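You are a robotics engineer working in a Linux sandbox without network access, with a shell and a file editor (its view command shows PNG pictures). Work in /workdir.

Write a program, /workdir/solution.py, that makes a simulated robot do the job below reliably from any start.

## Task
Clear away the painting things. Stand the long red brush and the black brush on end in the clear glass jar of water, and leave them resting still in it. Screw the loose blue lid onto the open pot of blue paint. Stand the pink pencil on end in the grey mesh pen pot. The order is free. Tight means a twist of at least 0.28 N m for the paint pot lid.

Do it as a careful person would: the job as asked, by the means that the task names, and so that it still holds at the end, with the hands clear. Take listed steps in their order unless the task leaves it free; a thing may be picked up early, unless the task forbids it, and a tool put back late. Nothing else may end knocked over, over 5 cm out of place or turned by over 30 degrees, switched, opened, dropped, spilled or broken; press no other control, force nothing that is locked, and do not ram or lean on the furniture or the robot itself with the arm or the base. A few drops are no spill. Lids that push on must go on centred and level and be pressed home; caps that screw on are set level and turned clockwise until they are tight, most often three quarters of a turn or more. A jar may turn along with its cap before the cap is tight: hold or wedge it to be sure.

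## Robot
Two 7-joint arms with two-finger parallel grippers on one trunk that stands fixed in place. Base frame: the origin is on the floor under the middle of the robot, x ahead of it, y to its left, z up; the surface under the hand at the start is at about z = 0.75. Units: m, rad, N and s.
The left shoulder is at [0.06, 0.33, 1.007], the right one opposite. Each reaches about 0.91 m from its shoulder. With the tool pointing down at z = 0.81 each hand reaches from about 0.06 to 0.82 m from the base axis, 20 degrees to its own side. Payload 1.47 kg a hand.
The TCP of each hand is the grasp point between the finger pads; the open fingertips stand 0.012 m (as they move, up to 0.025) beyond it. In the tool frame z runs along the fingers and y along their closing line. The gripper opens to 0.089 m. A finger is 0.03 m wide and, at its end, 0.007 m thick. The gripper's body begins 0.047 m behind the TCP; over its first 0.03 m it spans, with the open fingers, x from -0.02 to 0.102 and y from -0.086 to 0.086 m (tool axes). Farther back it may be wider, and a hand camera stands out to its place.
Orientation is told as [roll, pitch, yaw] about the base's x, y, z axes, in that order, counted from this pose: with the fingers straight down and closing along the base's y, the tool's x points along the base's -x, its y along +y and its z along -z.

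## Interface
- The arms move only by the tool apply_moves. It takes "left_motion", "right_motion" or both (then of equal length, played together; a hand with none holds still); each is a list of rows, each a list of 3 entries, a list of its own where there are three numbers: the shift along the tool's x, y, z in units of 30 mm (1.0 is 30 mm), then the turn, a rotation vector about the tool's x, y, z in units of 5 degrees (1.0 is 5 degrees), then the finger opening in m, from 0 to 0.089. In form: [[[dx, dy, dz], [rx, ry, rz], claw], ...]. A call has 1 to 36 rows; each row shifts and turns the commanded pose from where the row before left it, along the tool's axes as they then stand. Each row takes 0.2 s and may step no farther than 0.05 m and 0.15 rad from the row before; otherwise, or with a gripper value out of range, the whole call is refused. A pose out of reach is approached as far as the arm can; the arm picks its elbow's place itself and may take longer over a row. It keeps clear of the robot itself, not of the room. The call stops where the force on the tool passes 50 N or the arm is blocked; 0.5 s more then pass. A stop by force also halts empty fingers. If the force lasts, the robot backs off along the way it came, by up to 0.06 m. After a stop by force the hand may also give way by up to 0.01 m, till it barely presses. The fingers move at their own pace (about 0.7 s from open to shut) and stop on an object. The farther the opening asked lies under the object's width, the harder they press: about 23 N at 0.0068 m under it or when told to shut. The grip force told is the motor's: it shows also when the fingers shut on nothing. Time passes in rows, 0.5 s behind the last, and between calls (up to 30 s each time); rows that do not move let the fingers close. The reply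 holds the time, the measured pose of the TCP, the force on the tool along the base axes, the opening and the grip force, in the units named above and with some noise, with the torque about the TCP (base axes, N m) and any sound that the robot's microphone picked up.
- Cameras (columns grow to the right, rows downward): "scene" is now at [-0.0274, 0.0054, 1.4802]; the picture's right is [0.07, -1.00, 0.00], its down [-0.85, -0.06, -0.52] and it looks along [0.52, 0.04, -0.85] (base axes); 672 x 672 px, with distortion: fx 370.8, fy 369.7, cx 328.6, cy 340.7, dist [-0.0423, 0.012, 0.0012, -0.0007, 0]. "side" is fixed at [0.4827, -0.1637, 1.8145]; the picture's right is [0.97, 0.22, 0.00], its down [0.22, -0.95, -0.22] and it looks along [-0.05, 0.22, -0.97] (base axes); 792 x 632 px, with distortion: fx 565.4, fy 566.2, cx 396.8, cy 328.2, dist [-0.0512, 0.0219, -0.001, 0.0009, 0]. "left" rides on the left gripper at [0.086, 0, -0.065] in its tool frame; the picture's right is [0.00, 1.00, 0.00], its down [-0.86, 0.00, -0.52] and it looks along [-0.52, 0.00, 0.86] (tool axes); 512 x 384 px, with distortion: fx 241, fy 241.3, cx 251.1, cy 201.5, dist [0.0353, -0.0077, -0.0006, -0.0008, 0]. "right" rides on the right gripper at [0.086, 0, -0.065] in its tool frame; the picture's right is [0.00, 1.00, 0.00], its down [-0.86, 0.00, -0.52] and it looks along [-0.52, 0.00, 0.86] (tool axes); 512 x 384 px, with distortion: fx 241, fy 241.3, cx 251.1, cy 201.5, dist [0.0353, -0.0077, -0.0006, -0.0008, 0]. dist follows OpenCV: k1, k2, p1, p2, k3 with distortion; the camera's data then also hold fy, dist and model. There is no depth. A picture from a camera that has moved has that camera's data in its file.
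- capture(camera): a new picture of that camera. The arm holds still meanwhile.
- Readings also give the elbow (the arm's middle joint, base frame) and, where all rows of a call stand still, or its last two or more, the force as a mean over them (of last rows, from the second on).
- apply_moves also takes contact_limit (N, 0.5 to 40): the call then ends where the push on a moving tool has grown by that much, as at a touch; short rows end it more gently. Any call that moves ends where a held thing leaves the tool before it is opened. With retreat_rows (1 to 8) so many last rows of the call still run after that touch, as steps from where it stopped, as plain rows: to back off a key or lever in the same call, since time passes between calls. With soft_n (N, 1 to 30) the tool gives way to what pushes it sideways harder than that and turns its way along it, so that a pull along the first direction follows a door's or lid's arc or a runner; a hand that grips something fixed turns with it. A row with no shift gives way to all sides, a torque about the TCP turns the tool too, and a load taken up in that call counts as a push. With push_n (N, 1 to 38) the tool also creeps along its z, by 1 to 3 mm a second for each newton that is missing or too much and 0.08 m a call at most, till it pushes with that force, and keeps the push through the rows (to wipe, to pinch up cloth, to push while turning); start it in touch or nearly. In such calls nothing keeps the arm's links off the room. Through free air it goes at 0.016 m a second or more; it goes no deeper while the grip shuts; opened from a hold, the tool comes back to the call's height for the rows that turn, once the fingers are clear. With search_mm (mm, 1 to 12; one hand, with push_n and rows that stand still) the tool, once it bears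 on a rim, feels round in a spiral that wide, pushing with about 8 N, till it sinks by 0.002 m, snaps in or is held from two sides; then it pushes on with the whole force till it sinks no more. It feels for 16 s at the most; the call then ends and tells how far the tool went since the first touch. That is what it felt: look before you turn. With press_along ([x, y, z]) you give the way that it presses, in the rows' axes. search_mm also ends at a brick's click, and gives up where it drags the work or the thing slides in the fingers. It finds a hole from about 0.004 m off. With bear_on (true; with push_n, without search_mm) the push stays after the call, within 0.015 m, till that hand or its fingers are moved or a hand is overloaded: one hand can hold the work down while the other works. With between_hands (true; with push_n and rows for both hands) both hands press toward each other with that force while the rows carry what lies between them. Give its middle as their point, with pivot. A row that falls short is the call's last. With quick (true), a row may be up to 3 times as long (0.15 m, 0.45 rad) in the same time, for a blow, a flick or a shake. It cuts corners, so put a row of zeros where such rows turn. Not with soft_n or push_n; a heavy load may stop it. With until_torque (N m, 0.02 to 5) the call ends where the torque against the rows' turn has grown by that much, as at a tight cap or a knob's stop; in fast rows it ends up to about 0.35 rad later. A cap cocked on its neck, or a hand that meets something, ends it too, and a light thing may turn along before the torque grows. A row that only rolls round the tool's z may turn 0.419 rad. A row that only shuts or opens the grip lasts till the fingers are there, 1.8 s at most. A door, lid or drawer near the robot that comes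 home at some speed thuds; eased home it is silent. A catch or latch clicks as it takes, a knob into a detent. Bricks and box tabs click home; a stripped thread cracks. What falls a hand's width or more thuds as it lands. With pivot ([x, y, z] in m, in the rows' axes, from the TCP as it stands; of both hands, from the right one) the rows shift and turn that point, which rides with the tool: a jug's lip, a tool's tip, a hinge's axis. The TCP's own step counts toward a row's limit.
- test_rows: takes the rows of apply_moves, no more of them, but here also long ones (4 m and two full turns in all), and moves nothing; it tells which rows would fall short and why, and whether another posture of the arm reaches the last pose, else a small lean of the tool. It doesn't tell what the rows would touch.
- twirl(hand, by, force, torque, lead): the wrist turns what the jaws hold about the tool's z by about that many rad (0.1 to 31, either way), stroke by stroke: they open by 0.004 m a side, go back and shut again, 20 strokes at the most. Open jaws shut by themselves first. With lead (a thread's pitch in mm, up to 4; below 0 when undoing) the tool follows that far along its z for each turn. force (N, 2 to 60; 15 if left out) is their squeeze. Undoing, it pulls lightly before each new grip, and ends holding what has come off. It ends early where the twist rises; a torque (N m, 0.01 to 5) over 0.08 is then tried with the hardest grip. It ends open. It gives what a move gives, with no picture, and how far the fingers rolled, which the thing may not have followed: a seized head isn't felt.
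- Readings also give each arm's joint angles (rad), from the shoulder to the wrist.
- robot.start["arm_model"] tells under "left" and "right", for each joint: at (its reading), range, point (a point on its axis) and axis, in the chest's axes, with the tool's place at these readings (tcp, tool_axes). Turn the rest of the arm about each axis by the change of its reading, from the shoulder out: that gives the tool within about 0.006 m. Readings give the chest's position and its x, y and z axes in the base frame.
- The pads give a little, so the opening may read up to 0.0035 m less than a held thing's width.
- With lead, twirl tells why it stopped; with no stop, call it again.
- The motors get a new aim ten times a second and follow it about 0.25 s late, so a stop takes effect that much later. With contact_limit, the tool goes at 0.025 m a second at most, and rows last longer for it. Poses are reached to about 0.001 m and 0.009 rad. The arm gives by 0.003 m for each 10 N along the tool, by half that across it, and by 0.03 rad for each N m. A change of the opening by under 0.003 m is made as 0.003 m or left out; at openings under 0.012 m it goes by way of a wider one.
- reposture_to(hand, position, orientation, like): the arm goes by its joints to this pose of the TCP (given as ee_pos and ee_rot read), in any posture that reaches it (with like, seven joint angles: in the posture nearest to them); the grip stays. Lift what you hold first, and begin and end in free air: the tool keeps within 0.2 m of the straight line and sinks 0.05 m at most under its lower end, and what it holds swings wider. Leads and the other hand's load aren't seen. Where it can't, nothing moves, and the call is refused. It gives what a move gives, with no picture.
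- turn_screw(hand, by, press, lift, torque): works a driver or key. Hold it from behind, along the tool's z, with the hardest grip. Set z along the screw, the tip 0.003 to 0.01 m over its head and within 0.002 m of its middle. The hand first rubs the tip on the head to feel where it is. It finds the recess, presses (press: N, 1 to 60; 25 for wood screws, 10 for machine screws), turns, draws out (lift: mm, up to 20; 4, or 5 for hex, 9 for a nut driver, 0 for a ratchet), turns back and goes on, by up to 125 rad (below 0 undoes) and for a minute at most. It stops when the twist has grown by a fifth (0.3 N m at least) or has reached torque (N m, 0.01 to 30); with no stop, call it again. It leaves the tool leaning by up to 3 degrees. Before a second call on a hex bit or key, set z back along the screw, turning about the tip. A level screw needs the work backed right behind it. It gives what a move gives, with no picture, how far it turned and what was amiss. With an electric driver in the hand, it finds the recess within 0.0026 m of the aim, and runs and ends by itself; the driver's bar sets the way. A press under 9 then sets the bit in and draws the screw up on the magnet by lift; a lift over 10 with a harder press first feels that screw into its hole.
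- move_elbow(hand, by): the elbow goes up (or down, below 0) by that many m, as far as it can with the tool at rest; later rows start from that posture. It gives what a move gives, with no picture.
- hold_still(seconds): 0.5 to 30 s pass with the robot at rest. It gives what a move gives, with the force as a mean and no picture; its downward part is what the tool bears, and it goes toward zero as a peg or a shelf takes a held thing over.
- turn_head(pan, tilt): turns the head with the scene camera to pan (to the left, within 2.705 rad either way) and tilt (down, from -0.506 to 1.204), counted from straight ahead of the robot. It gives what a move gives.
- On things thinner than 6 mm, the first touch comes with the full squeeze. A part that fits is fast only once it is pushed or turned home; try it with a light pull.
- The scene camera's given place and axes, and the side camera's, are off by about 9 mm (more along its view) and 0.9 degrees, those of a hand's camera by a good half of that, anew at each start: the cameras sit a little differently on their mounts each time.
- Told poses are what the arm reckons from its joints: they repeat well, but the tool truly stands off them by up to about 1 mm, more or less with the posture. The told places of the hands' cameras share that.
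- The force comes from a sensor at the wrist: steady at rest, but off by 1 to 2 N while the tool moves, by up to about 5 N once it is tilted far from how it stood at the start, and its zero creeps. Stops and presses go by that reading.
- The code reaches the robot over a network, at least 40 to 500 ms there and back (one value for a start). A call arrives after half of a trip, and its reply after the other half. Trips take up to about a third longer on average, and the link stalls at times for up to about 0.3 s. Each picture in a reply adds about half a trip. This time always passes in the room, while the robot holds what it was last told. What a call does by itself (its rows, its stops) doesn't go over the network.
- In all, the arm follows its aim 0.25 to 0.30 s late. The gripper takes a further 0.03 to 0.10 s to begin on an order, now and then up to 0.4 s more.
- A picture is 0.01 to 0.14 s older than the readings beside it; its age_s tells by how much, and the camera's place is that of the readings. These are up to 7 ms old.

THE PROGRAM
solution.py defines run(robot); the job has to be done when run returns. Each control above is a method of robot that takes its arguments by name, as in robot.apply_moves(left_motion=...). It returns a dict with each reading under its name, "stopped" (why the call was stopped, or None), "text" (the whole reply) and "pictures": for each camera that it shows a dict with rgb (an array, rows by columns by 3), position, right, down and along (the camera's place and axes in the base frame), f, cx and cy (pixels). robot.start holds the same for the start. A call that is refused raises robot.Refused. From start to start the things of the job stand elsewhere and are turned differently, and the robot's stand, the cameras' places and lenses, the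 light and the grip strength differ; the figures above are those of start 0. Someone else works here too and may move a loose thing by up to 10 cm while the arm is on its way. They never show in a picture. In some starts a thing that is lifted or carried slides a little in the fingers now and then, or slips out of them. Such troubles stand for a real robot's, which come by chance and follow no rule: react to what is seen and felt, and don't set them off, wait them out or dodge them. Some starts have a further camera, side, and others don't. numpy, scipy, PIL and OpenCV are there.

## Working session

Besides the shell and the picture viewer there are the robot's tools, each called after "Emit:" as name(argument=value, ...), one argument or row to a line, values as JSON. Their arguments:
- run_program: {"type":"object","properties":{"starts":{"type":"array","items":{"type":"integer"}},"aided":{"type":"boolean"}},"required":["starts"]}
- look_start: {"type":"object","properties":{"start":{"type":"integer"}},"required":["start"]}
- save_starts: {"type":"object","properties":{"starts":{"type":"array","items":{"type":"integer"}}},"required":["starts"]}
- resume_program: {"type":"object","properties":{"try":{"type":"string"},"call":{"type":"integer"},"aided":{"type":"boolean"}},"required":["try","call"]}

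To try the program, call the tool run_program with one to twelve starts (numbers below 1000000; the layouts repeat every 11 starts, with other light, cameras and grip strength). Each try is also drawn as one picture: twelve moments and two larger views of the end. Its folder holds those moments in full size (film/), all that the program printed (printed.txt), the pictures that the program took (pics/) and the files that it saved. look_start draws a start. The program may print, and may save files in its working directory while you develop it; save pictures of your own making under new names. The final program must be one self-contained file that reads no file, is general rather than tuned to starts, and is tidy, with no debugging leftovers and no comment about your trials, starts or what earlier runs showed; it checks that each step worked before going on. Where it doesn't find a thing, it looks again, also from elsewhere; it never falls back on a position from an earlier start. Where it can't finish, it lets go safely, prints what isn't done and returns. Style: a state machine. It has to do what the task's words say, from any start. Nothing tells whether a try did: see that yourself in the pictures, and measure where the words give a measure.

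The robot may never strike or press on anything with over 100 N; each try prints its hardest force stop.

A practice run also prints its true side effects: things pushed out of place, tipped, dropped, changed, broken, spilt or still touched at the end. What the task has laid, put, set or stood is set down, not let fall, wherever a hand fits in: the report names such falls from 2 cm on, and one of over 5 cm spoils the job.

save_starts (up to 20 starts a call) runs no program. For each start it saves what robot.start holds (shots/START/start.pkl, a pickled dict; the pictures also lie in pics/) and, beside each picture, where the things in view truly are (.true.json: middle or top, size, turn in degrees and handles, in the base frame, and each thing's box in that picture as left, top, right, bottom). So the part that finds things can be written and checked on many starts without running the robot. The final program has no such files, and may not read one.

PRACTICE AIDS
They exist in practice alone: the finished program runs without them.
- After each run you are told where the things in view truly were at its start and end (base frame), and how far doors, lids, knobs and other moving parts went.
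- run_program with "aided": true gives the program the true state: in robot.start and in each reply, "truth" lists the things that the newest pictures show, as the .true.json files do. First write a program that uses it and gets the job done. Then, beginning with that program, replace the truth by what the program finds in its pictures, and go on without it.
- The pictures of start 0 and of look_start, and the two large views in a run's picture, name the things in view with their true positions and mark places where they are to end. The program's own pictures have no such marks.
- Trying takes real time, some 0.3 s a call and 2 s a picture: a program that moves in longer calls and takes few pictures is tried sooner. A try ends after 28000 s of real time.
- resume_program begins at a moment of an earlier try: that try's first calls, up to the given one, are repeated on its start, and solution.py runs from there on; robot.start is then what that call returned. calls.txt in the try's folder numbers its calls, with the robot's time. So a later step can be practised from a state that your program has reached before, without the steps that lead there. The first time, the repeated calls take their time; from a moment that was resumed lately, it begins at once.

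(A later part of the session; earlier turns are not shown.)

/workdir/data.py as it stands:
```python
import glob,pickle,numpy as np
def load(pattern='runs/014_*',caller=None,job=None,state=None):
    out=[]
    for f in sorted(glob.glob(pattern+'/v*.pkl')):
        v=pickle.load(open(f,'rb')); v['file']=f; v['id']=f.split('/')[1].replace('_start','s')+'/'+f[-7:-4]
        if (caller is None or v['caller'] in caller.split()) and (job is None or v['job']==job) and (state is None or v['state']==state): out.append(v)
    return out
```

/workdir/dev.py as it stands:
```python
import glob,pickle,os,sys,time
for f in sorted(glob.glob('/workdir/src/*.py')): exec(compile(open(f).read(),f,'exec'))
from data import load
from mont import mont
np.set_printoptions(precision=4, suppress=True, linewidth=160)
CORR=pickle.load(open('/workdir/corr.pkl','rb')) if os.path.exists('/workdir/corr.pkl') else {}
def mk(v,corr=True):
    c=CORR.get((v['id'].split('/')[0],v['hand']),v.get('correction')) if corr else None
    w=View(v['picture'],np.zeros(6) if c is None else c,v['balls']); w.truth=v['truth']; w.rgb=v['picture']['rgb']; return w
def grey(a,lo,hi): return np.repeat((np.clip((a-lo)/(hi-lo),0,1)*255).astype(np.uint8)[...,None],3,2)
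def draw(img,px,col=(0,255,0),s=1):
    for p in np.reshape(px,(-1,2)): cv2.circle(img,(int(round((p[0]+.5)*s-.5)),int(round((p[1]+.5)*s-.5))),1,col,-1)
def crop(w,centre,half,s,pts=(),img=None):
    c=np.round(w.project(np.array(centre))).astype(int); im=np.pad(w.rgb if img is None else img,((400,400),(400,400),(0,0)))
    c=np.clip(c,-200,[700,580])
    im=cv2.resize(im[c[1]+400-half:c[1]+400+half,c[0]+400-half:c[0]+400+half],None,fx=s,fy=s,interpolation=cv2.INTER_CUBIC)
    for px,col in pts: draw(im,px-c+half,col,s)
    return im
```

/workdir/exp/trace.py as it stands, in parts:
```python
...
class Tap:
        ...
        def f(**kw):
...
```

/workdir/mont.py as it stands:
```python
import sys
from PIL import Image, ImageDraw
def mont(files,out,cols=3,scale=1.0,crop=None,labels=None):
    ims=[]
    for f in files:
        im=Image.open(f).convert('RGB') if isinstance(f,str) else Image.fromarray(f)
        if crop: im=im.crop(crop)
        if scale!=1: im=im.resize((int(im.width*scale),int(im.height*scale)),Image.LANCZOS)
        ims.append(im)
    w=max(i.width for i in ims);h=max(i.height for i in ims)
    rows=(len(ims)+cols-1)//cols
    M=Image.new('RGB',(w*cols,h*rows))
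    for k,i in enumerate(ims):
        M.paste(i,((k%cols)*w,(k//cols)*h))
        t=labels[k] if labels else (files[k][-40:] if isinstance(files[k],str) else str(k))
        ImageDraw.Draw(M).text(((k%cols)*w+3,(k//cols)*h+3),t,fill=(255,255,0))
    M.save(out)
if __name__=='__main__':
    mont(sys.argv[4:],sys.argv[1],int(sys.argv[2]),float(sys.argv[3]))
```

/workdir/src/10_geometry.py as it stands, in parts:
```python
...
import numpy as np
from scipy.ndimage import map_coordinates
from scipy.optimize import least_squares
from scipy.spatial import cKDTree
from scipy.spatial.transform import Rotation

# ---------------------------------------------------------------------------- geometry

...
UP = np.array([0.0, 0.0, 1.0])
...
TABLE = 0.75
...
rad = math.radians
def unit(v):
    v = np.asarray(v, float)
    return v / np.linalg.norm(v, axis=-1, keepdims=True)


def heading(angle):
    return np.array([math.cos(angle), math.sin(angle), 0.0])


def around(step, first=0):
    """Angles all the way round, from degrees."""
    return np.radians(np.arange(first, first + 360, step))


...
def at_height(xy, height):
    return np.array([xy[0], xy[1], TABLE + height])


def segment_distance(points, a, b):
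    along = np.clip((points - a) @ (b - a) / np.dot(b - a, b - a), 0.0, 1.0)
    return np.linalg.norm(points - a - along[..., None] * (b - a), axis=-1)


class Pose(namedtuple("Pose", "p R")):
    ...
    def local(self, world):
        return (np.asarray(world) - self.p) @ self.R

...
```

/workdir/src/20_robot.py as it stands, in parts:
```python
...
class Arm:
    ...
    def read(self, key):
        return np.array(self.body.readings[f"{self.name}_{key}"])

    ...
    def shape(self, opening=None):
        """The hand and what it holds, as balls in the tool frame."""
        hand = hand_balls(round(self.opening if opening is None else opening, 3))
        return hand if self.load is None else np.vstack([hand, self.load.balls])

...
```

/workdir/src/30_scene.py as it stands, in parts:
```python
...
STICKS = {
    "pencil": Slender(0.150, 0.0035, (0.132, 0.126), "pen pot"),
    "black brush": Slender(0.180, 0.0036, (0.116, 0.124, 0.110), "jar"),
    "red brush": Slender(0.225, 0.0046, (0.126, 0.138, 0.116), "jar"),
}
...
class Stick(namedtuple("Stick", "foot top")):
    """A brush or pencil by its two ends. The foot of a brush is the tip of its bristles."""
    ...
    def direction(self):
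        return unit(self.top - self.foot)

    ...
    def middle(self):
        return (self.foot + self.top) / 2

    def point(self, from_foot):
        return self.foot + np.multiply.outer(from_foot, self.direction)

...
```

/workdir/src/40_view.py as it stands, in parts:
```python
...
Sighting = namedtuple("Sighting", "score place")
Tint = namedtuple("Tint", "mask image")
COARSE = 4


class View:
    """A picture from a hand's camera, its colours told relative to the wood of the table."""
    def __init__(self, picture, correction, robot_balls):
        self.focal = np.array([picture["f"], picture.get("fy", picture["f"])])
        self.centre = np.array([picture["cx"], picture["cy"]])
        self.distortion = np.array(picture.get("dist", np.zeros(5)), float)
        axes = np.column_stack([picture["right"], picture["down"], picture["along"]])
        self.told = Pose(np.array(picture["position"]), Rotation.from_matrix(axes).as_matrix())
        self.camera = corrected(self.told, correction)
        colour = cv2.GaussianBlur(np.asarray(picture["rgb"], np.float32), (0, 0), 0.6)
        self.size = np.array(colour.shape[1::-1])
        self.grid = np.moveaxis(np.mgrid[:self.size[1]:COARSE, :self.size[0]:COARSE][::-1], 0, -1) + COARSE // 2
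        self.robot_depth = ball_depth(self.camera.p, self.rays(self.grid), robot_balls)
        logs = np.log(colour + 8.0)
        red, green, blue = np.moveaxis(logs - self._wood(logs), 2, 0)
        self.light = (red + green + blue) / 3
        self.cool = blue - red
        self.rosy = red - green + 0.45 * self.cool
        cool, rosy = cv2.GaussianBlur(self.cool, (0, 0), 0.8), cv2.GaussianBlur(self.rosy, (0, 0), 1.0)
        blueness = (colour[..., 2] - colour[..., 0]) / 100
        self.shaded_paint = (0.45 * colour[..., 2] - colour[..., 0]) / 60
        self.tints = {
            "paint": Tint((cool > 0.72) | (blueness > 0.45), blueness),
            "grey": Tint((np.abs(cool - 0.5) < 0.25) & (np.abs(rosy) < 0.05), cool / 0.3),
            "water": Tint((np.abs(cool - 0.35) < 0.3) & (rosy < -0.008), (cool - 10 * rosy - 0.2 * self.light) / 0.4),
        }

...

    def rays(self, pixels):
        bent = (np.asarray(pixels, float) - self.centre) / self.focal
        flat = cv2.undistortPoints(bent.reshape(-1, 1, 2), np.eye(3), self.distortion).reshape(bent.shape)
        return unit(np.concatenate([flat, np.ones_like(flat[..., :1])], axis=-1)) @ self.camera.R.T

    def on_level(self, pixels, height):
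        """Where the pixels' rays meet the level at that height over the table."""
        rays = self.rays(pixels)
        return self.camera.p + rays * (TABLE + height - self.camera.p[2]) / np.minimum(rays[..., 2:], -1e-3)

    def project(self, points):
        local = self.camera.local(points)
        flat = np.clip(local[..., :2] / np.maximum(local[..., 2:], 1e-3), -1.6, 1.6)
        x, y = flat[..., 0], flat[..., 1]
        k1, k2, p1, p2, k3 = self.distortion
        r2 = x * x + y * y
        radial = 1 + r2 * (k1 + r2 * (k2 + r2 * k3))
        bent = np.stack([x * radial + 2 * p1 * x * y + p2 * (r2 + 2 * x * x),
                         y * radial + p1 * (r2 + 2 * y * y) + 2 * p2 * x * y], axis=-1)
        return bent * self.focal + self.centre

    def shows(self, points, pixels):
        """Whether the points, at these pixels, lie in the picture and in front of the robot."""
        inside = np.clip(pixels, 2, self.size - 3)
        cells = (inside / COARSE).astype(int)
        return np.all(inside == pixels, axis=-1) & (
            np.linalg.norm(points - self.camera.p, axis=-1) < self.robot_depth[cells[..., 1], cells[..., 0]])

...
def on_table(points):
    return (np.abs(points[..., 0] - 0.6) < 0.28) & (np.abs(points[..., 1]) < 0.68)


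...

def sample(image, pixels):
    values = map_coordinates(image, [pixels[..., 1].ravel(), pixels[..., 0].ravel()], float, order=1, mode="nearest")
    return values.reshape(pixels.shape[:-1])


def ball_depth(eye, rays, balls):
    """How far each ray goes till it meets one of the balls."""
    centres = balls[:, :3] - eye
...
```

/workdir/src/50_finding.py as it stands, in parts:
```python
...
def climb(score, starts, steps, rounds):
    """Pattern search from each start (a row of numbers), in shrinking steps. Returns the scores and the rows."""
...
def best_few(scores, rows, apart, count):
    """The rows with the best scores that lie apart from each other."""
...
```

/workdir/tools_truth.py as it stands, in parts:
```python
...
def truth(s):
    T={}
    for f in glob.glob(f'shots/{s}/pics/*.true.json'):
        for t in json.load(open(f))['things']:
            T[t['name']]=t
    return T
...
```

```bash
cd /workdir && cat > v/m4.py <<'E'
import sys; sys.path.insert(0,'/workdir')
from dev import *
V=[v for v in load('runs/014_start1[14]',caller='look_down',state='survey')][:4]
V+=[v for v in load('runs/014_start16',caller='look_down',state='survey')][:2]
ims=[];L=[]
for v in V:
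    w=mk(v); ims.append(w.rgb); L.append(v['id'])
mont(ims,'v/a.png',3,1.0,labels=L)
E
python3 v/m4.py; python3 - <<'E'
import sys; sys.path.insert(0,'/workdir')
from data import load
from collections import Counter
V=load('runs/01[24]_*')
print(Counter((v['caller'],v['state']) for v in V))
v=V[20]; print(v['id']); 
for t in v['all']: print(t)
E
```

```text
Counter({('calibrate', 'calibrate'): 120, ('look_down', 'survey'): 108, ('check', 'check_stick'): 64, ('reach_for', 'take_stick'): 47, ('_pick', 'take_stick'): 37, ('look_across', 'stand_stick'): 33, ('_insert', 'stand_stick'): 32, ('look_down', 'calibrate'): 24, ('tighten', 'tighten'): 24, ('seat', 'seat_lid'): 17, ('_is_seated', 'seat_lid'): 17, ('reach_for', 'take_lid'): 12, ('_check_lid', 'start_thread'): 12, ('_check_lid', 'tighten'): 12, ('_line_up', 'stand_stick'): 3, ('reach_for', 'shift_stick'): 1, ('_pick', 'shift_stick'): 1, ('lay_down', 'shift_stick'): 1})
012s2/020
{'name': 'art brush', 'centre': [0.624, 0.241, 0.755], 'size': [0.225, 0.009, 0.01], 'yaw': 137.0, 'tilt': 0, 'foot_top_z': [0.75, 0.76]}
{'name': 'rinsing jar', 'centre': [0.669, -0.089, 0.794], 'size': [0.066, 0.066, 0.088], 'yaw': 104.0, 'tilt': 0, 'foot_top_z': [0.75, 0.838]}
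{'name': 'paste brush', 'centre': [0.63, -0.512, 0.754], 'size': [0.18, 0.007, 0.008], 'yaw': -43.0, 'tilt': 0, 'foot_top_z': [0.75, 0.758]}
{'name': 'paint pot', 'centre': [0.555, -0.063, 0.775], 'size': [0.052, 0.052, 0.05], 'yaw': 59.0, 'tilt': 0, 'foot_top_z': [0.75, 0.8]}
{'name': 'coloured pencil', 'centre': [0.746, -0.196, 0.753], 'size': [0.15, 0.007, 0.006], 'yaw': -27.0, 'tilt': 0, 'foot_top_z': [0.75, 0.756]}
{'name': 'pen pot', 'centre': [0.604, -0.33, 0.799], 'size': [0.08, 0.08, 0.098], 'yaw': -2.0, 'tilt': 0, 'foot_top_z': [0.75, 0.848]}
{'name': 'paint pot lid', 'centre': [0.555, -0.063, 0.798], 'size': [0.048, 0.047, 0.012], 'yaw': 135.0, 'tilt': 0, 'foot_top_z': [0.792, 0.804]}
{'name': 'paper swim ring', 'centre': [0.735, -0.315, 0.75], 'corners': [[0.746, -0.326, 0.75], [0.741, -0.301, 0.75], [0.724, -0.304, 0.75], [0.724, -0.326, 0.75]], 'top_z': 0.75, 'own_corners': [[0.724, -0.304, 0.75], [0.724, -0.326, 0.75], [0.746, -0.326, 0.75], [0.746, -0.304, 0.75]], 'lies_open': 1.0}
{'name': 'paper slide', 'centre': [0.806, 0.063, 0.761], 'corners': [[0.861, 0.055, 0.757], [0.75, 0.108, 0.758], [0.735, 0.073, 0.758], [0.85, 0.029, 0.757]], 'top_z': 0.776, 'own_corners': [[0.75, 0.108, 0.758], [0.735, 0.073, 0.758], [0.844, 0.032, 0.75], [0.855, 0.057, 0.75]], 'lies_open': 0.75}
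{'name': 'paper swim ring', 'centre': [0.843, -0.102, 0.75], 'corners': [[0.859, -0.102, 0.75], [0.843, -0.086, 0.75], [0.829, -0.096, 0.75], [0.843, -0.117, 0.75]], 'top_z': 0.75, 'own_corners': [[0.832, -0.091, 0.75], [0.832, -0.113, 0.75], [0.854, -0.113, 0.75], [0.854, -0.091, 0.75]], 'lies_open': 1.0}
{'name': 'paper air bed', 'centre': [0.846, -0.098, 0.75], 'corners': [[0.866, -0.101, 0.75], [0.86, -0.084, 0.75], [0.828, -0.096, 0.75], [0.833, -0.111, 0.75]], 'top_z': 0.75, 'own_corners': [[0.83, -0.094, 0.75], [0.836, -0.112, 0.75], [0.866, -0.101, 0.75], [0.86, -0.084, 0.75]], 'lies_open': 1.0}
{'name': 'paper swim ring', 'centre': [0.73, -0.385, 0.75], 'corners': [[0.744, -0.379, 0.75], [0.724, -0.37, 0.75], [0.716, -0.391, 0.75], [0.73, -0.401, 0.75]], 'top_z': 0.75, 'own_corners': [[0.719, -0.374, 0.75], [0.719, -0.396, 0.75], [0.741, -0.396, 0.75], [0.741, -0.375, 0.75]], 'lies_open': 1.0}
{'name': 'wooden parasol stand', 'centre': [0.8, -0.345, 0.763], 'size': [0.042, 0.042, 0.026], 'yaw': -90.0, 'tilt': 0, 'foot_top_z': [0.75, 0.776]}
{'name': 'black binder clip jaw', 'centre': [0.866, 0.0, 0.758], 'moves': 'turns', 'axis': [0.76, 0.65, 0.0], 'pivot': [0.871, -0.006, 0.764], 'now': -0.0, 'shut_open': [0.0, 38.0]}
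{'name': 'black binder clip upper wire', 'centre': [0.872, -0.007, 0.766], 'handles': [[0.877, -0.013, 0.773]], 'moves': 'turns', 'axis': [-0.76, -0.65, 0.0], 'pivot': [0.862, 0.005, 0.753], 'now': -0.0, 'shut_open': [0.0, 160.0]}
{'name': 'binder clip', 'centre': [0.867, -0.002, 0.758], 'size': [0.019, 0.032, 0.013], 'yaw': -50.0, 'tilt': 0, 'foot_top_z': [0.751, 0.764]}
```

View /workdir/v/a.png

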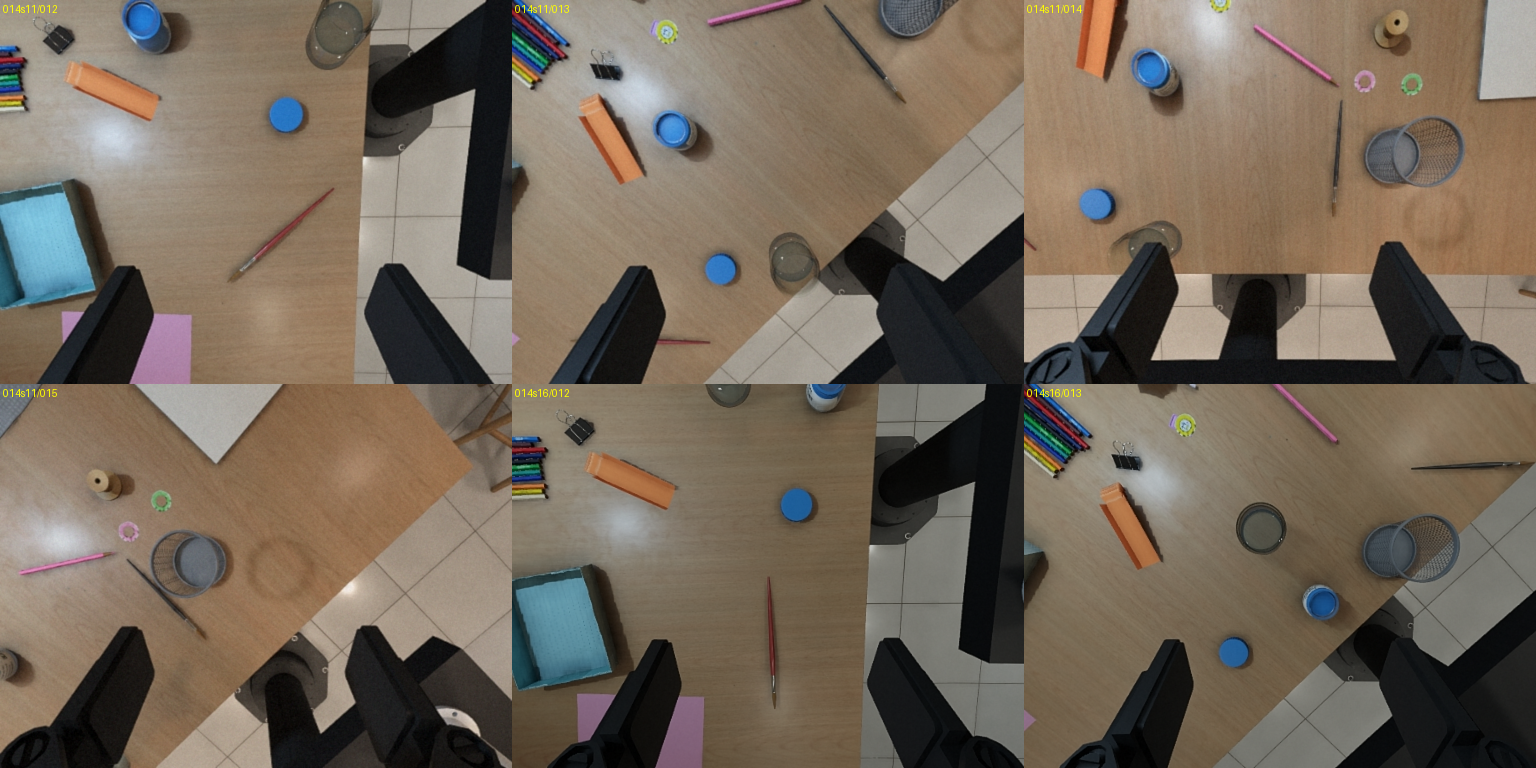

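```bash
cd /workdir && cat > v/m4.py <<'E'
import sys; sys.path.insert(0,'/workdir')
from dev import *
V=load(sys.argv[1],caller=sys.argv[2])
V=V[eval(sys.argv[3])]
ims=[];L=[]
for v in V:
    ims.append(v['picture']['rgb']); L.append(v['id']+' '+str(v['job'])+' '+v['caller'])
mont(ims,'v/a.png',int(sys.argv[4]),float(sys.argv[5]),labels=L)
E
python3 v/m4.py 'runs/014_start1[167]' 'look_across' 'slice(0,9)' 3 1.0; cp v/a.png v/b.png;  python3 v/m4.py 'runs/014_start1[16]' '_pick' 'slice(0,6)' 3 1.0
```

```text
(no output)
```

View /workdir/v/b.png

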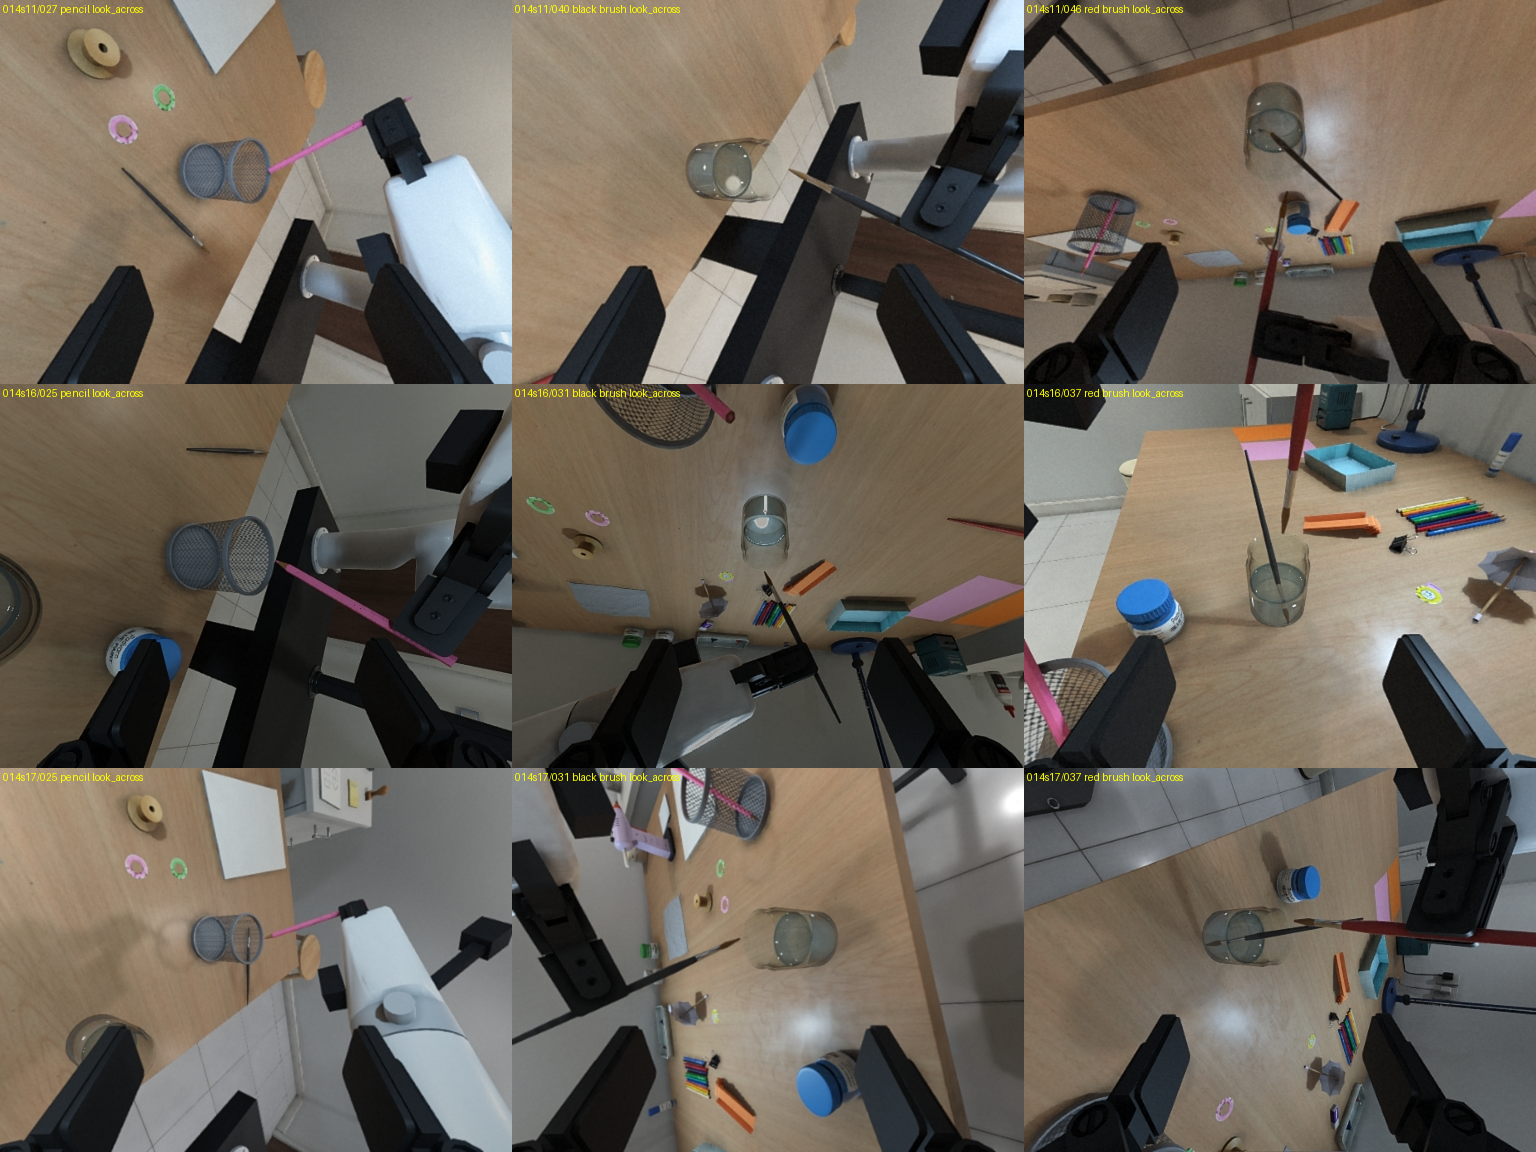

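View /workdir/v/a.png

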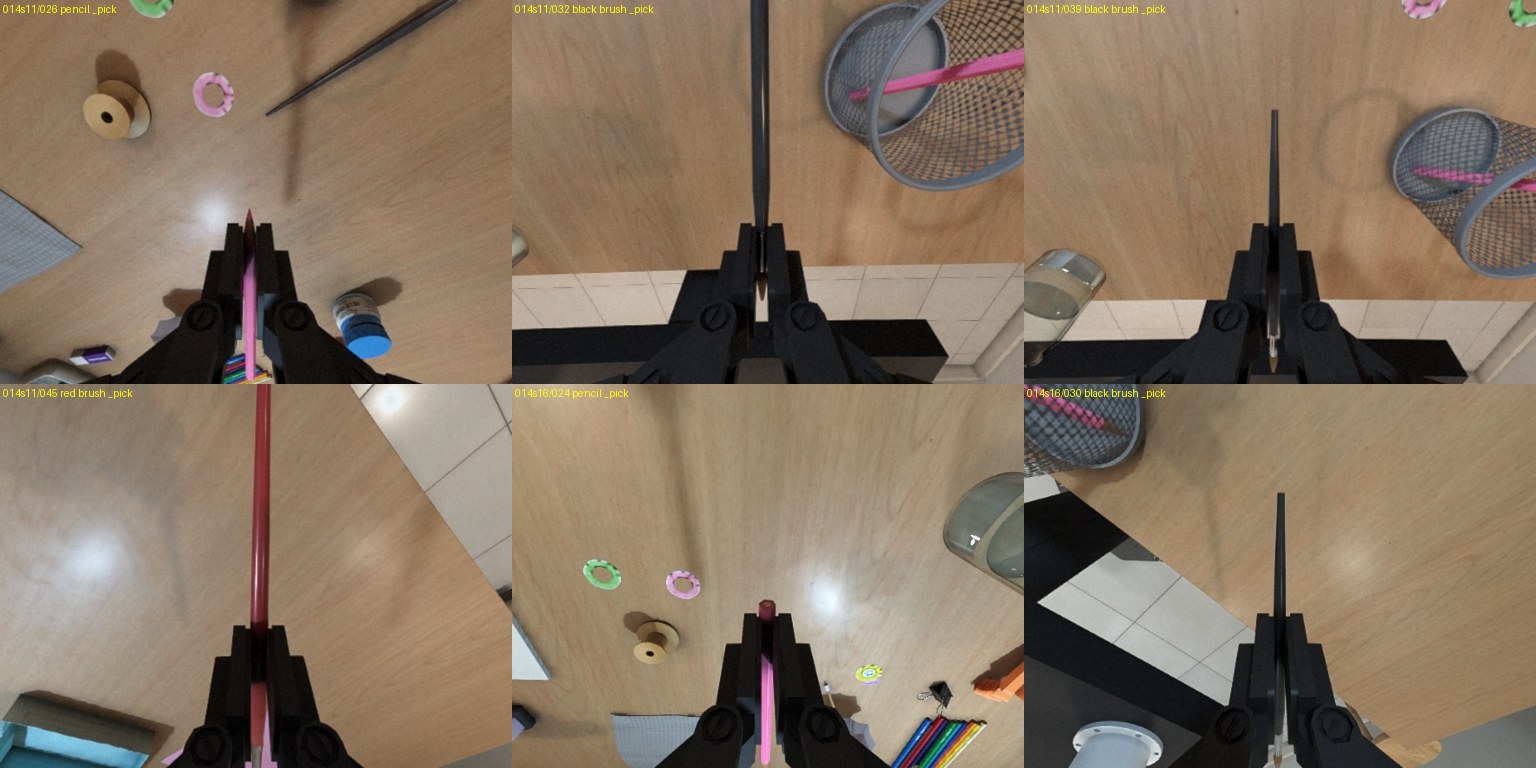

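```bash
cd /workdir && cat >> dev.py <<'E'
def true_lying(t,name):
    if t is None or t['foot_top_z'][1]>0.765: return None
    d=heading(rad(t['yaw']))*STICKS[name].length/2; c=at_height(t['centre'],STICKS[name].radius)
    return Stick(c+d,c-d)
E
cat > v/m5.py <<'E'
import sys; sys.path.insert(0,'/workdir')
from dev import *
V=load('runs/01[24]_*',caller='reach_for',state='take_stick')
rows=[]
for name in STICKS:
    n=0
    for v in V:
        if v['job']!=name: continue
        w=mk(v); s=true_lying(w.truth.get(name),name)
        if s is None: continue
        side=np.cross(UP,s.direction)
        S=np.arange(-0.01,0.24,0.0002); T=np.arange(-0.008,0.008,0.0002)
        P=s.point(S)[None]+T[:,None,None]*side
        px=w.project(P)
        im=np.stack([sample(w.rgb[...,c].astype(float),px) for c in range(3)],-1).astype(np.uint8)
        im[:6,::50]=255
        rows.append(im); n+=1
        if n>=5: break
cv2.imwrite('v/a.png',np.vstack(rows)[...,::-1])
E
python3 v/m5.py
```

```text
(no output)
```

View /workdir/v/a.png

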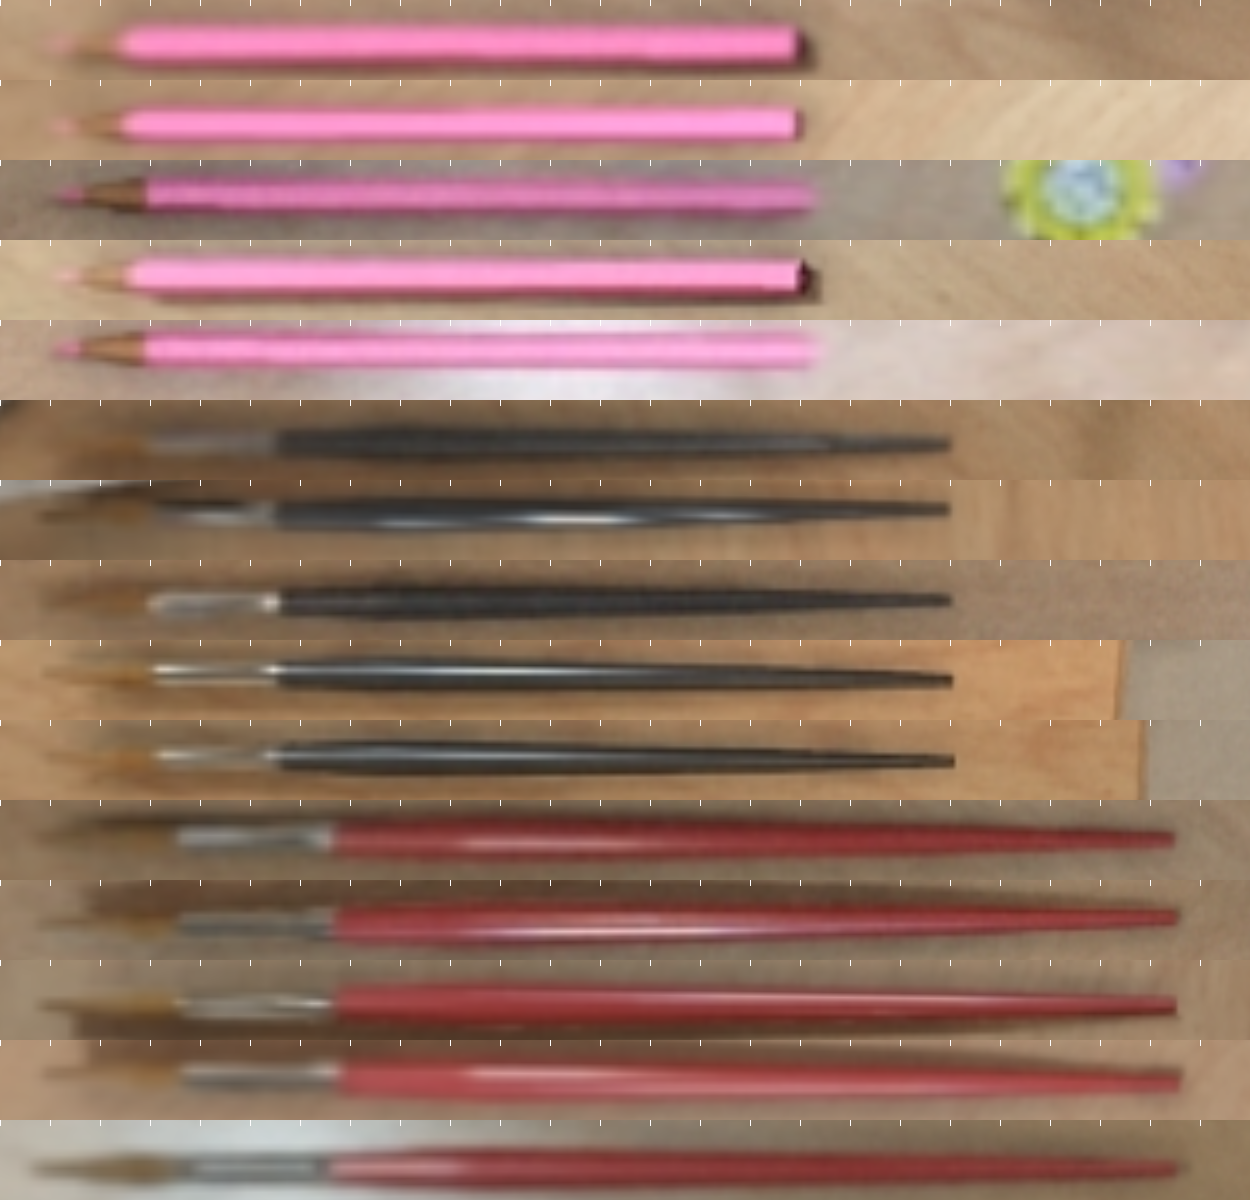

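```bash
cd /workdir && cat > v/m6.py <<'E'
import sys; sys.path.insert(0,'/workdir')
from dev import *
V=load('runs/01[24]_*')
from collections import defaultdict
D=defaultdict(list)
for v in V:
    if v['caller'] not in('look_down','reach_for','look_across'): continue
    w=mk(v)
    for name in STICKS:
        s=true_lying(w.truth.get(name),name)
        if s is None: continue
        L=STICKS[name].length
        for part,fr in (('handle',np.linspace(.3,.9,12)),('ferrule',np.linspace(.14,.22,3)),('bristle',np.linspace(.05,.09,2))):
            if name=='pencil' and part!='handle': continue
            P=s.point(fr*L); px=w.project(P); ok=w.shows(P,px)
            if ok.mean()<.9 or np.linalg.norm(P[0]-w.camera.p)>.55: continue
            side=np.cross(UP,s.direction)
            best_=None
            for o in np.arange(-.003,.0031,.0005):
                q=w.project(P+o*side); val=[sample(im,q) for im in (w.light,w.cool,w.rosy)]
                k=(val[2] if name!='black brush' else val[1]-val[0]).mean() if part=='handle' else (val[1].mean() if part=='ferrule' else -val[1].mean())
                if best_ is None or k>best_[0]: best_=(k,val)
            D[name,part,'far' if np.linalg.norm(P[0]-w.camera.p)>.33 else 'near'].append(np.array(best_[1]).T)
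for k in sorted(D):
    a=np.vstack(D[k]); print(k,len(D[k])); 
    for i,n in enumerate(('light','cool','rosy')): print('    ',n,np.round(np.percentile(a[:,i],[1,10,50,90,99]),2))
    if k[0]!='black brush' and k[1]=='handle': print('     cool/rosy',np.round(np.percentile(a[:,1]/np.maximum(a[:,2],.01),[1,10,50,90,99]),2), 'cool+light', np.round(np.percentile(a[:,1]+a[:,0],[1,10,50,90,99]),2))
E
python3 v/m6.py
```

```text
('black brush', 'bristle', 'far') 75
     light [-1.   -0.76 -0.48 -0.3  -0.12]
     cool [-0.58 -0.45 -0.34 -0.04  0.46]
     rosy [-0.08 -0.07 -0.04  0.01  0.16]
('black brush', 'bristle', 'near') 22
     light [-0.75 -0.58 -0.43 -0.29 -0.18]
     cool [-0.58 -0.52 -0.31 -0.18 -0.01]
     rosy [-0.1  -0.07 -0.03 -0.01  0.  ]
('black brush', 'ferrule', 'far') 70
     light [-0.48 -0.42 -0.19  0.05  0.25]
     cool [-0.18  0.05  0.19  0.29  0.45]
     rosy [-0.02 -0.01  0.    0.01  0.02]
('black brush', 'ferrule', 'near') 22
     light [-0.47 -0.35 -0.14  0.19  0.39]
     cool [0.11 0.18 0.27 0.34 0.42]
     rosy [-0.01 -0.01 -0.    0.01  0.03]
('black brush', 'handle', 'far') 62
     light [-1.25 -1.09 -0.82 -0.61 -0.37]
     cool [-0.1   0.04  0.22  0.34  0.41]
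     rosy [-0.02 -0.    0.01  0.03  0.04]
('black brush', 'handle', 'near') 19
     light [-1.29 -0.98 -0.75 -0.6  -0.32]
     cool [0.06 0.18 0.32 0.4  0.5 ]
     rosy [-0.02 -0.01  0.01  0.02  0.03]
('pencil', 'handle', 'far') 72
     light [-0.39 -0.19 -0.    0.21  0.33]
     cool [-0.08  0.01  0.09  0.15  0.24]
     rosy [0.26 0.34 0.41 0.5  0.55]
     cool/rosy [-0.14  0.03  0.2   0.42  0.72] cool+light [-0.46 -0.17  0.09  0.35  0.55]
('pencil', 'handle', 'near') 18
     light [-0.32 -0.23  0.06  0.28  0.34]
     cool [-0.05  0.01  0.09  0.18  0.26]
     rosy [0.29 0.35 0.41 0.45 0.48]
     cool/rosy [-0.11  0.02  0.22  0.46  0.89] cool+light [-0.37 -0.21  0.18  0.46  0.58]
('red brush', 'bristle', 'far') 60
     light [-1.31 -0.75 -0.56 -0.32 -0.2 ]
     cool [-0.72 -0.48 -0.36 -0.22 -0.09]
     rosy [-0.08 -0.06 -0.04 -0.02  0.01]
('red brush', 'bristle', 'near') 13
     light [-0.76 -0.62 -0.47 -0.25 -0.15]
     cool [-0.54 -0.49 -0.28 -0.08  0.02]
     rosy [-0.07 -0.06 -0.02 -0.01 -0.  ]
('red brush', 'ferrule', 'far') 56
     light [-0.49 -0.36 -0.19  0.09  0.22]
     cool [-0.15  0.05  0.23  0.32  0.36]
     rosy [-0.02 -0.01 -0.    0.01  0.02]
('red brush', 'ferrule', 'near') 15
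     light [-0.39 -0.34 -0.14  0.07  0.46]
     cool [0.02 0.16 0.27 0.36 0.42]
     rosy [-0.01 -0.01 -0.    0.01  0.01]
('red brush', 'handle', 'far') 41
     light [-0.87 -0.76 -0.48 -0.28 -0.1 ]
     cool [-0.57 -0.51 -0.4  -0.24 -0.09]
     rosy [0.2  0.26 0.38 0.45 0.48]
     cool/rosy [-1.51 -1.27 -1.09 -0.77 -0.37] cool+light [-1.4  -1.26 -0.89 -0.55 -0.2 ]
('red brush', 'handle', 'near') 17
     light [-1.01 -0.75 -0.47 -0.27 -0.05]
     cool [-0.62 -0.56 -0.46 -0.25 -0.03]
     rosy [0.23 0.32 0.42 0.47 0.5 ]
     cool/rosy [-1.4  -1.25 -1.08 -0.76 -0.13] cool+light [-1.61 -1.29 -0.93 -0.51 -0.09]
```

```bash
cd /workdir && python3 - <<'E'
import re
p='src/40_view.py'; s=open(p).read()
s=s.replace('''        self.light = (red + green + blue) / 3
        self.cool = blue - red
        self.rosy = red - green + 0.45 * self.cool
        cool, rosy = cv2.GaussianBlur(self.cool, (0, 0), 0.8), cv2.GaussianBlur(self.rosy, (0, 0), 1.0)
''','''        shades = np.dstack([(red + green + blue) / 3, blue - red, 0.55 * red - green + 0.45 * blue])
        self.shades = (shades / SHADE_SPREAD).astype(np.float32)
        light, cool, rosy = np.moveaxis(cv2.GaussianBlur(shades, (0, 0), 0.9), 2, 0)
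''').replace("0.2 * self.light","0.2 * light").replace('''COARSE = 4
''','''COARSE = 4
# A shade tells how much lighter, bluer and pinker than the wood something is; so much it varies on one thing.
SHADE_SPREAD = np.array([0.3, 0.13, 0.08])
''')
s=s.replace('''def sample(image, pixels):
    values = map_coordinates(image, [pixels[..., 1].ravel(), pixels[..., 0].ravel()], float, order=1, mode="nearest")
    return values.reshape(pixels.shape[:-1])
''','''def sample(image, pixels):
    """The image between its pixels."""
    count = pixels.size // 2
    places = np.resize(pixels.astype(np.float32), (count // 1000 + 1, 1000, 2))
    values = cv2.remap(image.astype(np.float32, copy=False), places, None, cv2.INTER_LINEAR, None, cv2.BORDER_REPLICATE)
    return values.reshape(-1, *image.shape[2:])[:count].reshape(pixels.shape[:-1] + image.shape[2:])
''')
open(p,'w').write(s)
p='src/10_geometry.py'; s=open(p).read()
s=s.replace("from scipy.ndimage import map_coordinates\n","")
s=s.replace("from scipy.spatial.transform import Rotation\n","from scipy.spatial.transform import Rotation\nfrom scipy.special import erf\n")
open(p,'w').write(s)
E
cat > src/55_stickfinding.py <<'E'


# ----------------------------------------------------------------------- finding sticks

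SHADES = {"pink": (0.03, 0.09, 0.42), "red": (-0.5, -0.43, 0.41), "black": (-0.88, 0.31, 0.01),
          "metal": (-0.15, 0.29, 0.0), "hair": (-0.47, -0.34, -0.04)}
Pattern = namedtuple("Pattern", "places radii shades weights")


def pattern(length, handle, parts):
    """Probes along a stick's parts (start, end, their radii, shade), and past its ends, where no handle may be."""
    rows = [(place, radius, *SHADES[shade], 1.0) for start, end, first, last, shade in parts
            for place, radius in np.linspace((start, first), (end, last), 1 + math.ceil((end - start) / 0.005))]
    rows += [(place, parts[-1][3], *SHADES[handle], -1.0) for past in (0.003, 0.008, 0.014) for place in (-past, length + past)]
    rows = np.array(rows)
    return Pattern(rows[:, 0], rows[:, 1], rows[:, 2:5] / SHADE_SPREAD, rows[:, 5] / np.sum(rows[:, 5] > 0))


def brush_pattern(name, handle):
    length, radius = STICKS[name][:2]
    parts = ((0.04, 0.10, 0.4, 0.6, "hair"), (0.125, 0.24, 0.6, 0.72, "metal"),
             (0.26, 0.39, 0.8, 1.0, handle), (0.415, 0.99, 1.0, 0.42, handle))
    return pattern(length, handle, [(*np.multiply(part[:4], (length, length, radius, radius)), part[4]) for part in parts])


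PATTERNS = {
    "pencil": pattern(0.15, "pink", [(0.002, 0.004, 0.0005, 0.0007, "pink"), (0.019, 0.148, 0.0034, 0.0034, "pink")]),
    "black brush": brush_pattern("black brush", "black"),
    "red brush": brush_pattern("red brush", "red"),
}


def stick_match(view, name, feet, directions):
    """How much better a stick in each of these places explains the picture than its surroundings do; 1 at most."""
    places, radii, shades, weights = PATTERNS[name]
    points = feet[:, None] + places[:, None] * directions[:, None]
    pixels = view.project(points)
    normals = unit(view.project(points + 0.001 * directions[:, None]) - pixels + 1e-9)[..., ::-1] * (-1, 1)
    half = (radii * view.focal[0] / np.maximum(view.camera.local(points)[..., 2], 0.03))[..., None]
    inside, left, right = sample(view.shades, pixels + np.multiply.outer((0, -1, 1), (1.15 * half + 2.5) * normals))
    share = np.sum((inside - left) * (right - left), axis=-1) / (np.sum((right - left) ** 2, axis=-1) + 1e-6)
    without = np.sum((left + np.clip(share, 0, 1)[..., None] * (right - left) - inside) ** 2, axis=-1)
    cover = erf(half / 1.5)
    within = np.sum((cover * shades + (1 - cover) * (left + right) / 2 - inside) ** 2, axis=-1)
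    evidence = np.maximum((without - within) / (without + within + 2), np.where(weights > 0, -0.25, 0.0))
    return (evidence * view.shows(points, pixels)) @ weights


def lying(name, rows):
    """The feet and directions of sticks on the table, from rows of their middles' x and y and their headings."""
    directions = np.column_stack([np.cos(rows[:, 2]), np.sin(rows[:, 2]), np.zeros(len(rows))])
    middles = np.column_stack([rows[:, :2], np.full(len(rows), TABLE + 0.8 * STICKS[name].radius)])
    return middles - directions * STICKS[name].length / 2, directions


def stick_sighting(name, scores, feet, directions):
    k = scores.argmax()
    return Sighting(scores[k], Stick(feet[k], feet[k] + STICKS[name].length * directions[k]))


def handle_spots(view, name):
    """Places on the table where something narrow has the handle's shade, the likeliest first."""
    shade = PATTERNS[name].shades[-1].astype(np.float32)
    likeness = 1 - np.linalg.norm(cv2.blur(view.shades, (2, 2)) - shade, axis=2) / np.linalg.norm(shade)
    narrow = cv2.morphologyEx(np.maximum(likeness, 0), cv2.MORPH_TOPHAT, np.ones((17, 17)))
    pixels = np.argwhere(narrow > 0.3)[np.argsort(-narrow[narrow > 0.3]), ::-1]
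    spots = view.on_level(pixels, STICKS[name].radius)
    spots = spots[on_table(spots) & view.shows(spots, pixels)]
    return spots[np.sort(np.unique(np.round(spots / 0.006), axis=0, return_index=True)[1])]


def find_lying(view, name, near=None, least=0.0):
    """The best sighting of the stick on the table, if need be not far from where it was, or None."""
    def match(rows):
        return stick_match(view, name, *lying(name, rows))

    spots = handle_spots(view, name)
    if near is not None:
        spots = spots[segment_distance(spots, *near) < FARTHEST_MOVE]
    if not len(spots):
        return None
    rows = np.array([(*spot[:2], angle) for spot in spots[:250] for angle in around(6)])
    _, rows = climb(match, best_few(match(rows), rows, (0.015, 0.015, 0.3), 8), (0.0015, 0.0015, 0.025), 4)
    rows = np.array([(x + by * math.cos(angle), y + by * math.sin(angle), angle + turn) for x, y, angle in rows
                     for by in np.arange(-0.09, 0.09, 0.002) for turn in (0, math.pi)])
    scores, rows = climb(match, best_few(match(rows), rows, (0.004, 0.004, 0.1), 6), (0.001, 0.001, 0.012), 6)
    seen = stick_sighting(name, scores, *lying(name, rows))
    return seen if seen.score > least else None
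E
cat > v/t_lying.py <<'E'
import sys; sys.path.insert(0,'/workdir')
from dev import *
V=load(sys.argv[1],caller=sys.argv[2])
if len(sys.argv)>3: V=[v for v in V if v['state']==sys.argv[3]]
R=[]; t0=time.time()
for v in V:
    w=mk(v)
    for name in STICKS:
        s=true_lying(w.truth.get(name),name); f=find_lying(w,name,least=-1)
        vis=0
        if s is not None:
            P=s.point(np.linspace(0,STICKS[name].length,20)); vis=w.shows(P,w.project(P)).mean()
        if f is None: R.append((v['id'],name,v['job'],vis,0,9,9,9,None)); continue
        if s is None: R.append((v['id'],name,v['job'],vis,f.score,9,9,9,f.place)); continue
        e=f.place.middle-s.middle
        R.append((v['id'],name,v['job'],vis,f.score,e@s.direction,e@np.cross(UP,s.direction),np.arccos(np.clip(f.place.direction@s.direction,-1,1)),f.place))
print('time per view',(time.time()-t0)/len(V))
pickle.dump(R,open('v/R.pkl','wb'))
for name in STICKS:
    r=[x for x in R if x[1]==name]
    good=[x for x in r if abs(x[6])<.006 and min(x[7],np.pi-x[7])<.1]
    full=[x for x in good if x[3]>.9]
    print(name,'full',len(full),'score',np.round(np.percentile([x[4] for x in full],[0,10,50,100]),2),'along',np.round(1e3*np.percentile([abs(x[5]) for x in full if x[7]<1],[50,90,100]),1),'side',np.round(1e3*np.percentile([abs(x[6]) for x in full],[50,90,100]),1),'ang',np.round(np.degrees(np.percentile([x[7] for x in full if x[7]<1],[50,90,100])),1))
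    print('  reversed',[(x[0],round(x[3],2),round(x[4],2)) for x in good if x[7]>1 and x[4]>.25])
    print('  along off',[(x[0],round(x[3],2),round(x[4],2),round(x[5]*1e3)) for x in good if x[7]<1 and abs(x[5])>.008 and x[4]>.25])
    bad=[x for x in r if not any(x is g for g in good)]
    print('  missed',[(x[0],round(x[3],2),round(x[4],2)) for x in bad if x[3]>.6])
    print('  false',[(x[0],round(x[4],2),np.round(x[8].middle[:2],2).tolist()) for x in sorted(bad,key=lambda x:-x[4])[:6] if x[8] is not None])
E
cat >> dev.py <<'E'
np.set_printoptions(legacy='1.25')
E
python3 v/t_lying.py 'runs/01[24]_*' look_down survey
```

```text
Traceback (most recent call last):
  File "/workdir/v/t_lying.py", line 9, in <module>
    s=true_lying(w.truth.get(name),name); f=find_lying(w,name,least=-1)
                                            ~~~~~~~~~~^^^^^^^^^^^^^^^^^
  File "/workdir/src/55_stickfinding.py", line 77, in find_lying
    spots = handle_spots(view, name)
  File "/workdir/src/55_stickfinding.py", line 67, in handle_spots
    spots = view.on_level(pixels, STICKS[name].radius)
  File "/workdir/src/40_view.py", line 51, in on_level
    rays = self.rays(pixels)
  File "/workdir/src/40_view.py", line 46, in rays
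    flat = cv2.undistortPoints(bent.reshape(-1, 1, 2), np.eye(3), self.distortion).reshape(bent.shape)
           ~~~~~~~~~~~~~~~~~~~^^^^^^^^^^^^^^^^^^^^^^^^^^^^^^^^^^^^^^^^^^^^^^^^^^^^
cv2.error: OpenCV(4.12.0) /io/opencv/modules/calib3d/src/undistort.dispatch.cpp:347: error: (-215:Assertion failed) CV_IS_MAT(_src) && CV_IS_MAT(_dst) && (_src->rows == 1 || _src->cols == 1) && (_dst->rows == 1 || _dst->cols == 1) && _src->cols + _src->rows - 1 == _dst->rows + _dst->cols - 1 && (CV_MAT_TYPE(_src->type) == CV_32FC2 || CV_MAT_TYPE(_src->type) == CV_64FC2) && (CV_MAT_TYPE(_dst->type) == CV_32FC2 || CV_MAT_TYPE(_dst->type) == CV_64FC2) in function 'cvUndistortPointsInternal'
```

```bash
cd /workdir && python3 - <<'E'
p='src/40_view.py'; s=open(p).read()
a=s.index("    def rays(self, pixels):"); b=s.index("    def on_level")
s=s[:a]+'''    def _bent(self, flat):
        x, y = flat[..., 0], flat[..., 1]
        k1, k2, p1, p2, k3 = self.distortion
        r2 = x * x + y * y
        radial = 1 + r2 * (k1 + r2 * (k2 + r2 * k3))
        return np.stack([x * radial + 2 * p1 * x * y + p2 * (r2 + 2 * x * x),
                         y * radial + p1 * (r2 + 2 * y * y) + 2 * p2 * x * y], axis=-1)

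    def rays(self, pixels):
        flat = bent = (pixels - self.centre) / self.focal
        for _ in range(5):
            flat = flat + bent - self._bent(flat)
        return unit(np.concatenate([flat, np.ones_like(flat[..., :1])], axis=-1)) @ self.camera.R.T

'''+s[b:]
a=s.index("        flat = np.clip(local[..., :2]"); b=s.index("    def shows")
s=s[:a]+'''        flat = np.clip(local[..., :2] / np.maximum(local[..., 2:], 1e-3), -1.6, 1.6)
        return self._bent(flat) * self.focal + self.centre

'''+s[b:]
open(p,'w').write(s)
E
python3 v/t_lying.py 'runs/01[24]_*' look_down survey
```

```text
time per view 0.5613226316593312
pencil full 46 score [0.51 0.67 0.79 0.88] along [0.8 2.  3.3] side [0.6 2.2 2.6] ang [0.2 0.6 0.9]
  reversed []
  along off []
  missed []
  false [('014s12/062', 0.76, [0.58, -0.17]), ('014s12/036', 0.76, [0.58, -0.17]), ('014s12/070', 0.76, [0.58, -0.17]), ('014s12/046', 0.76, [0.58, -0.17]), ('014s12/057', 0.76, [0.58, -0.17]), ('014s11/036', 0.76, [0.59, -0.33])]
black brush full 43 score [0.37 0.45 0.52 0.68] along [2.6 4.1 4.9] side [0.8 1.9 3.1] ang [0.5 1.2 2.1]
  reversed []
  along off [('012s2/015', 0.75, 0.45, -15), ('014s16/014', 0.6, 0.32, -11), ('014s18/014', 0.5, 0.27, -9)]
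  missed []
  false [('014s18/036', 0.42, [0.59, 0.02]), ('014s18/037', 0.41, [0.92, 0.09]), ('014s18/013', 0.39, [0.92, 0.09]), ('014s14/061', 0.35, [0.76, -0.01]), ('014s14/066', 0.35, [0.75, -0.01]), ('014s14/056', 0.35, [0.76, -0.01])]
red brush full 26 score [0.47 0.59 0.68 0.82] along [0.8 3.  4.3] side [0.6 1.9 3.2] ang [0.3 0.9 1.2]
  reversed []
  along off [('014s12/040', 0.5, 0.26, 9), ('014s17/015', 0.3, 0.26, 23)]
  missed [('014s14/028', 1.0, 0.27)]
  false [('014s20/013', 0.48, [0.92, 0.13]), ('014s19/013', 0.42, [0.92, 0.13]), ('014s12/061', 0.41, [0.55, 0.04]), ('014s12/069', 0.41, [0.53, 0.02]), ('014s12/056', 0.4, [0.53, 0.02]), ('014s18/013', 0.38, [0.93, 0.08])]
```

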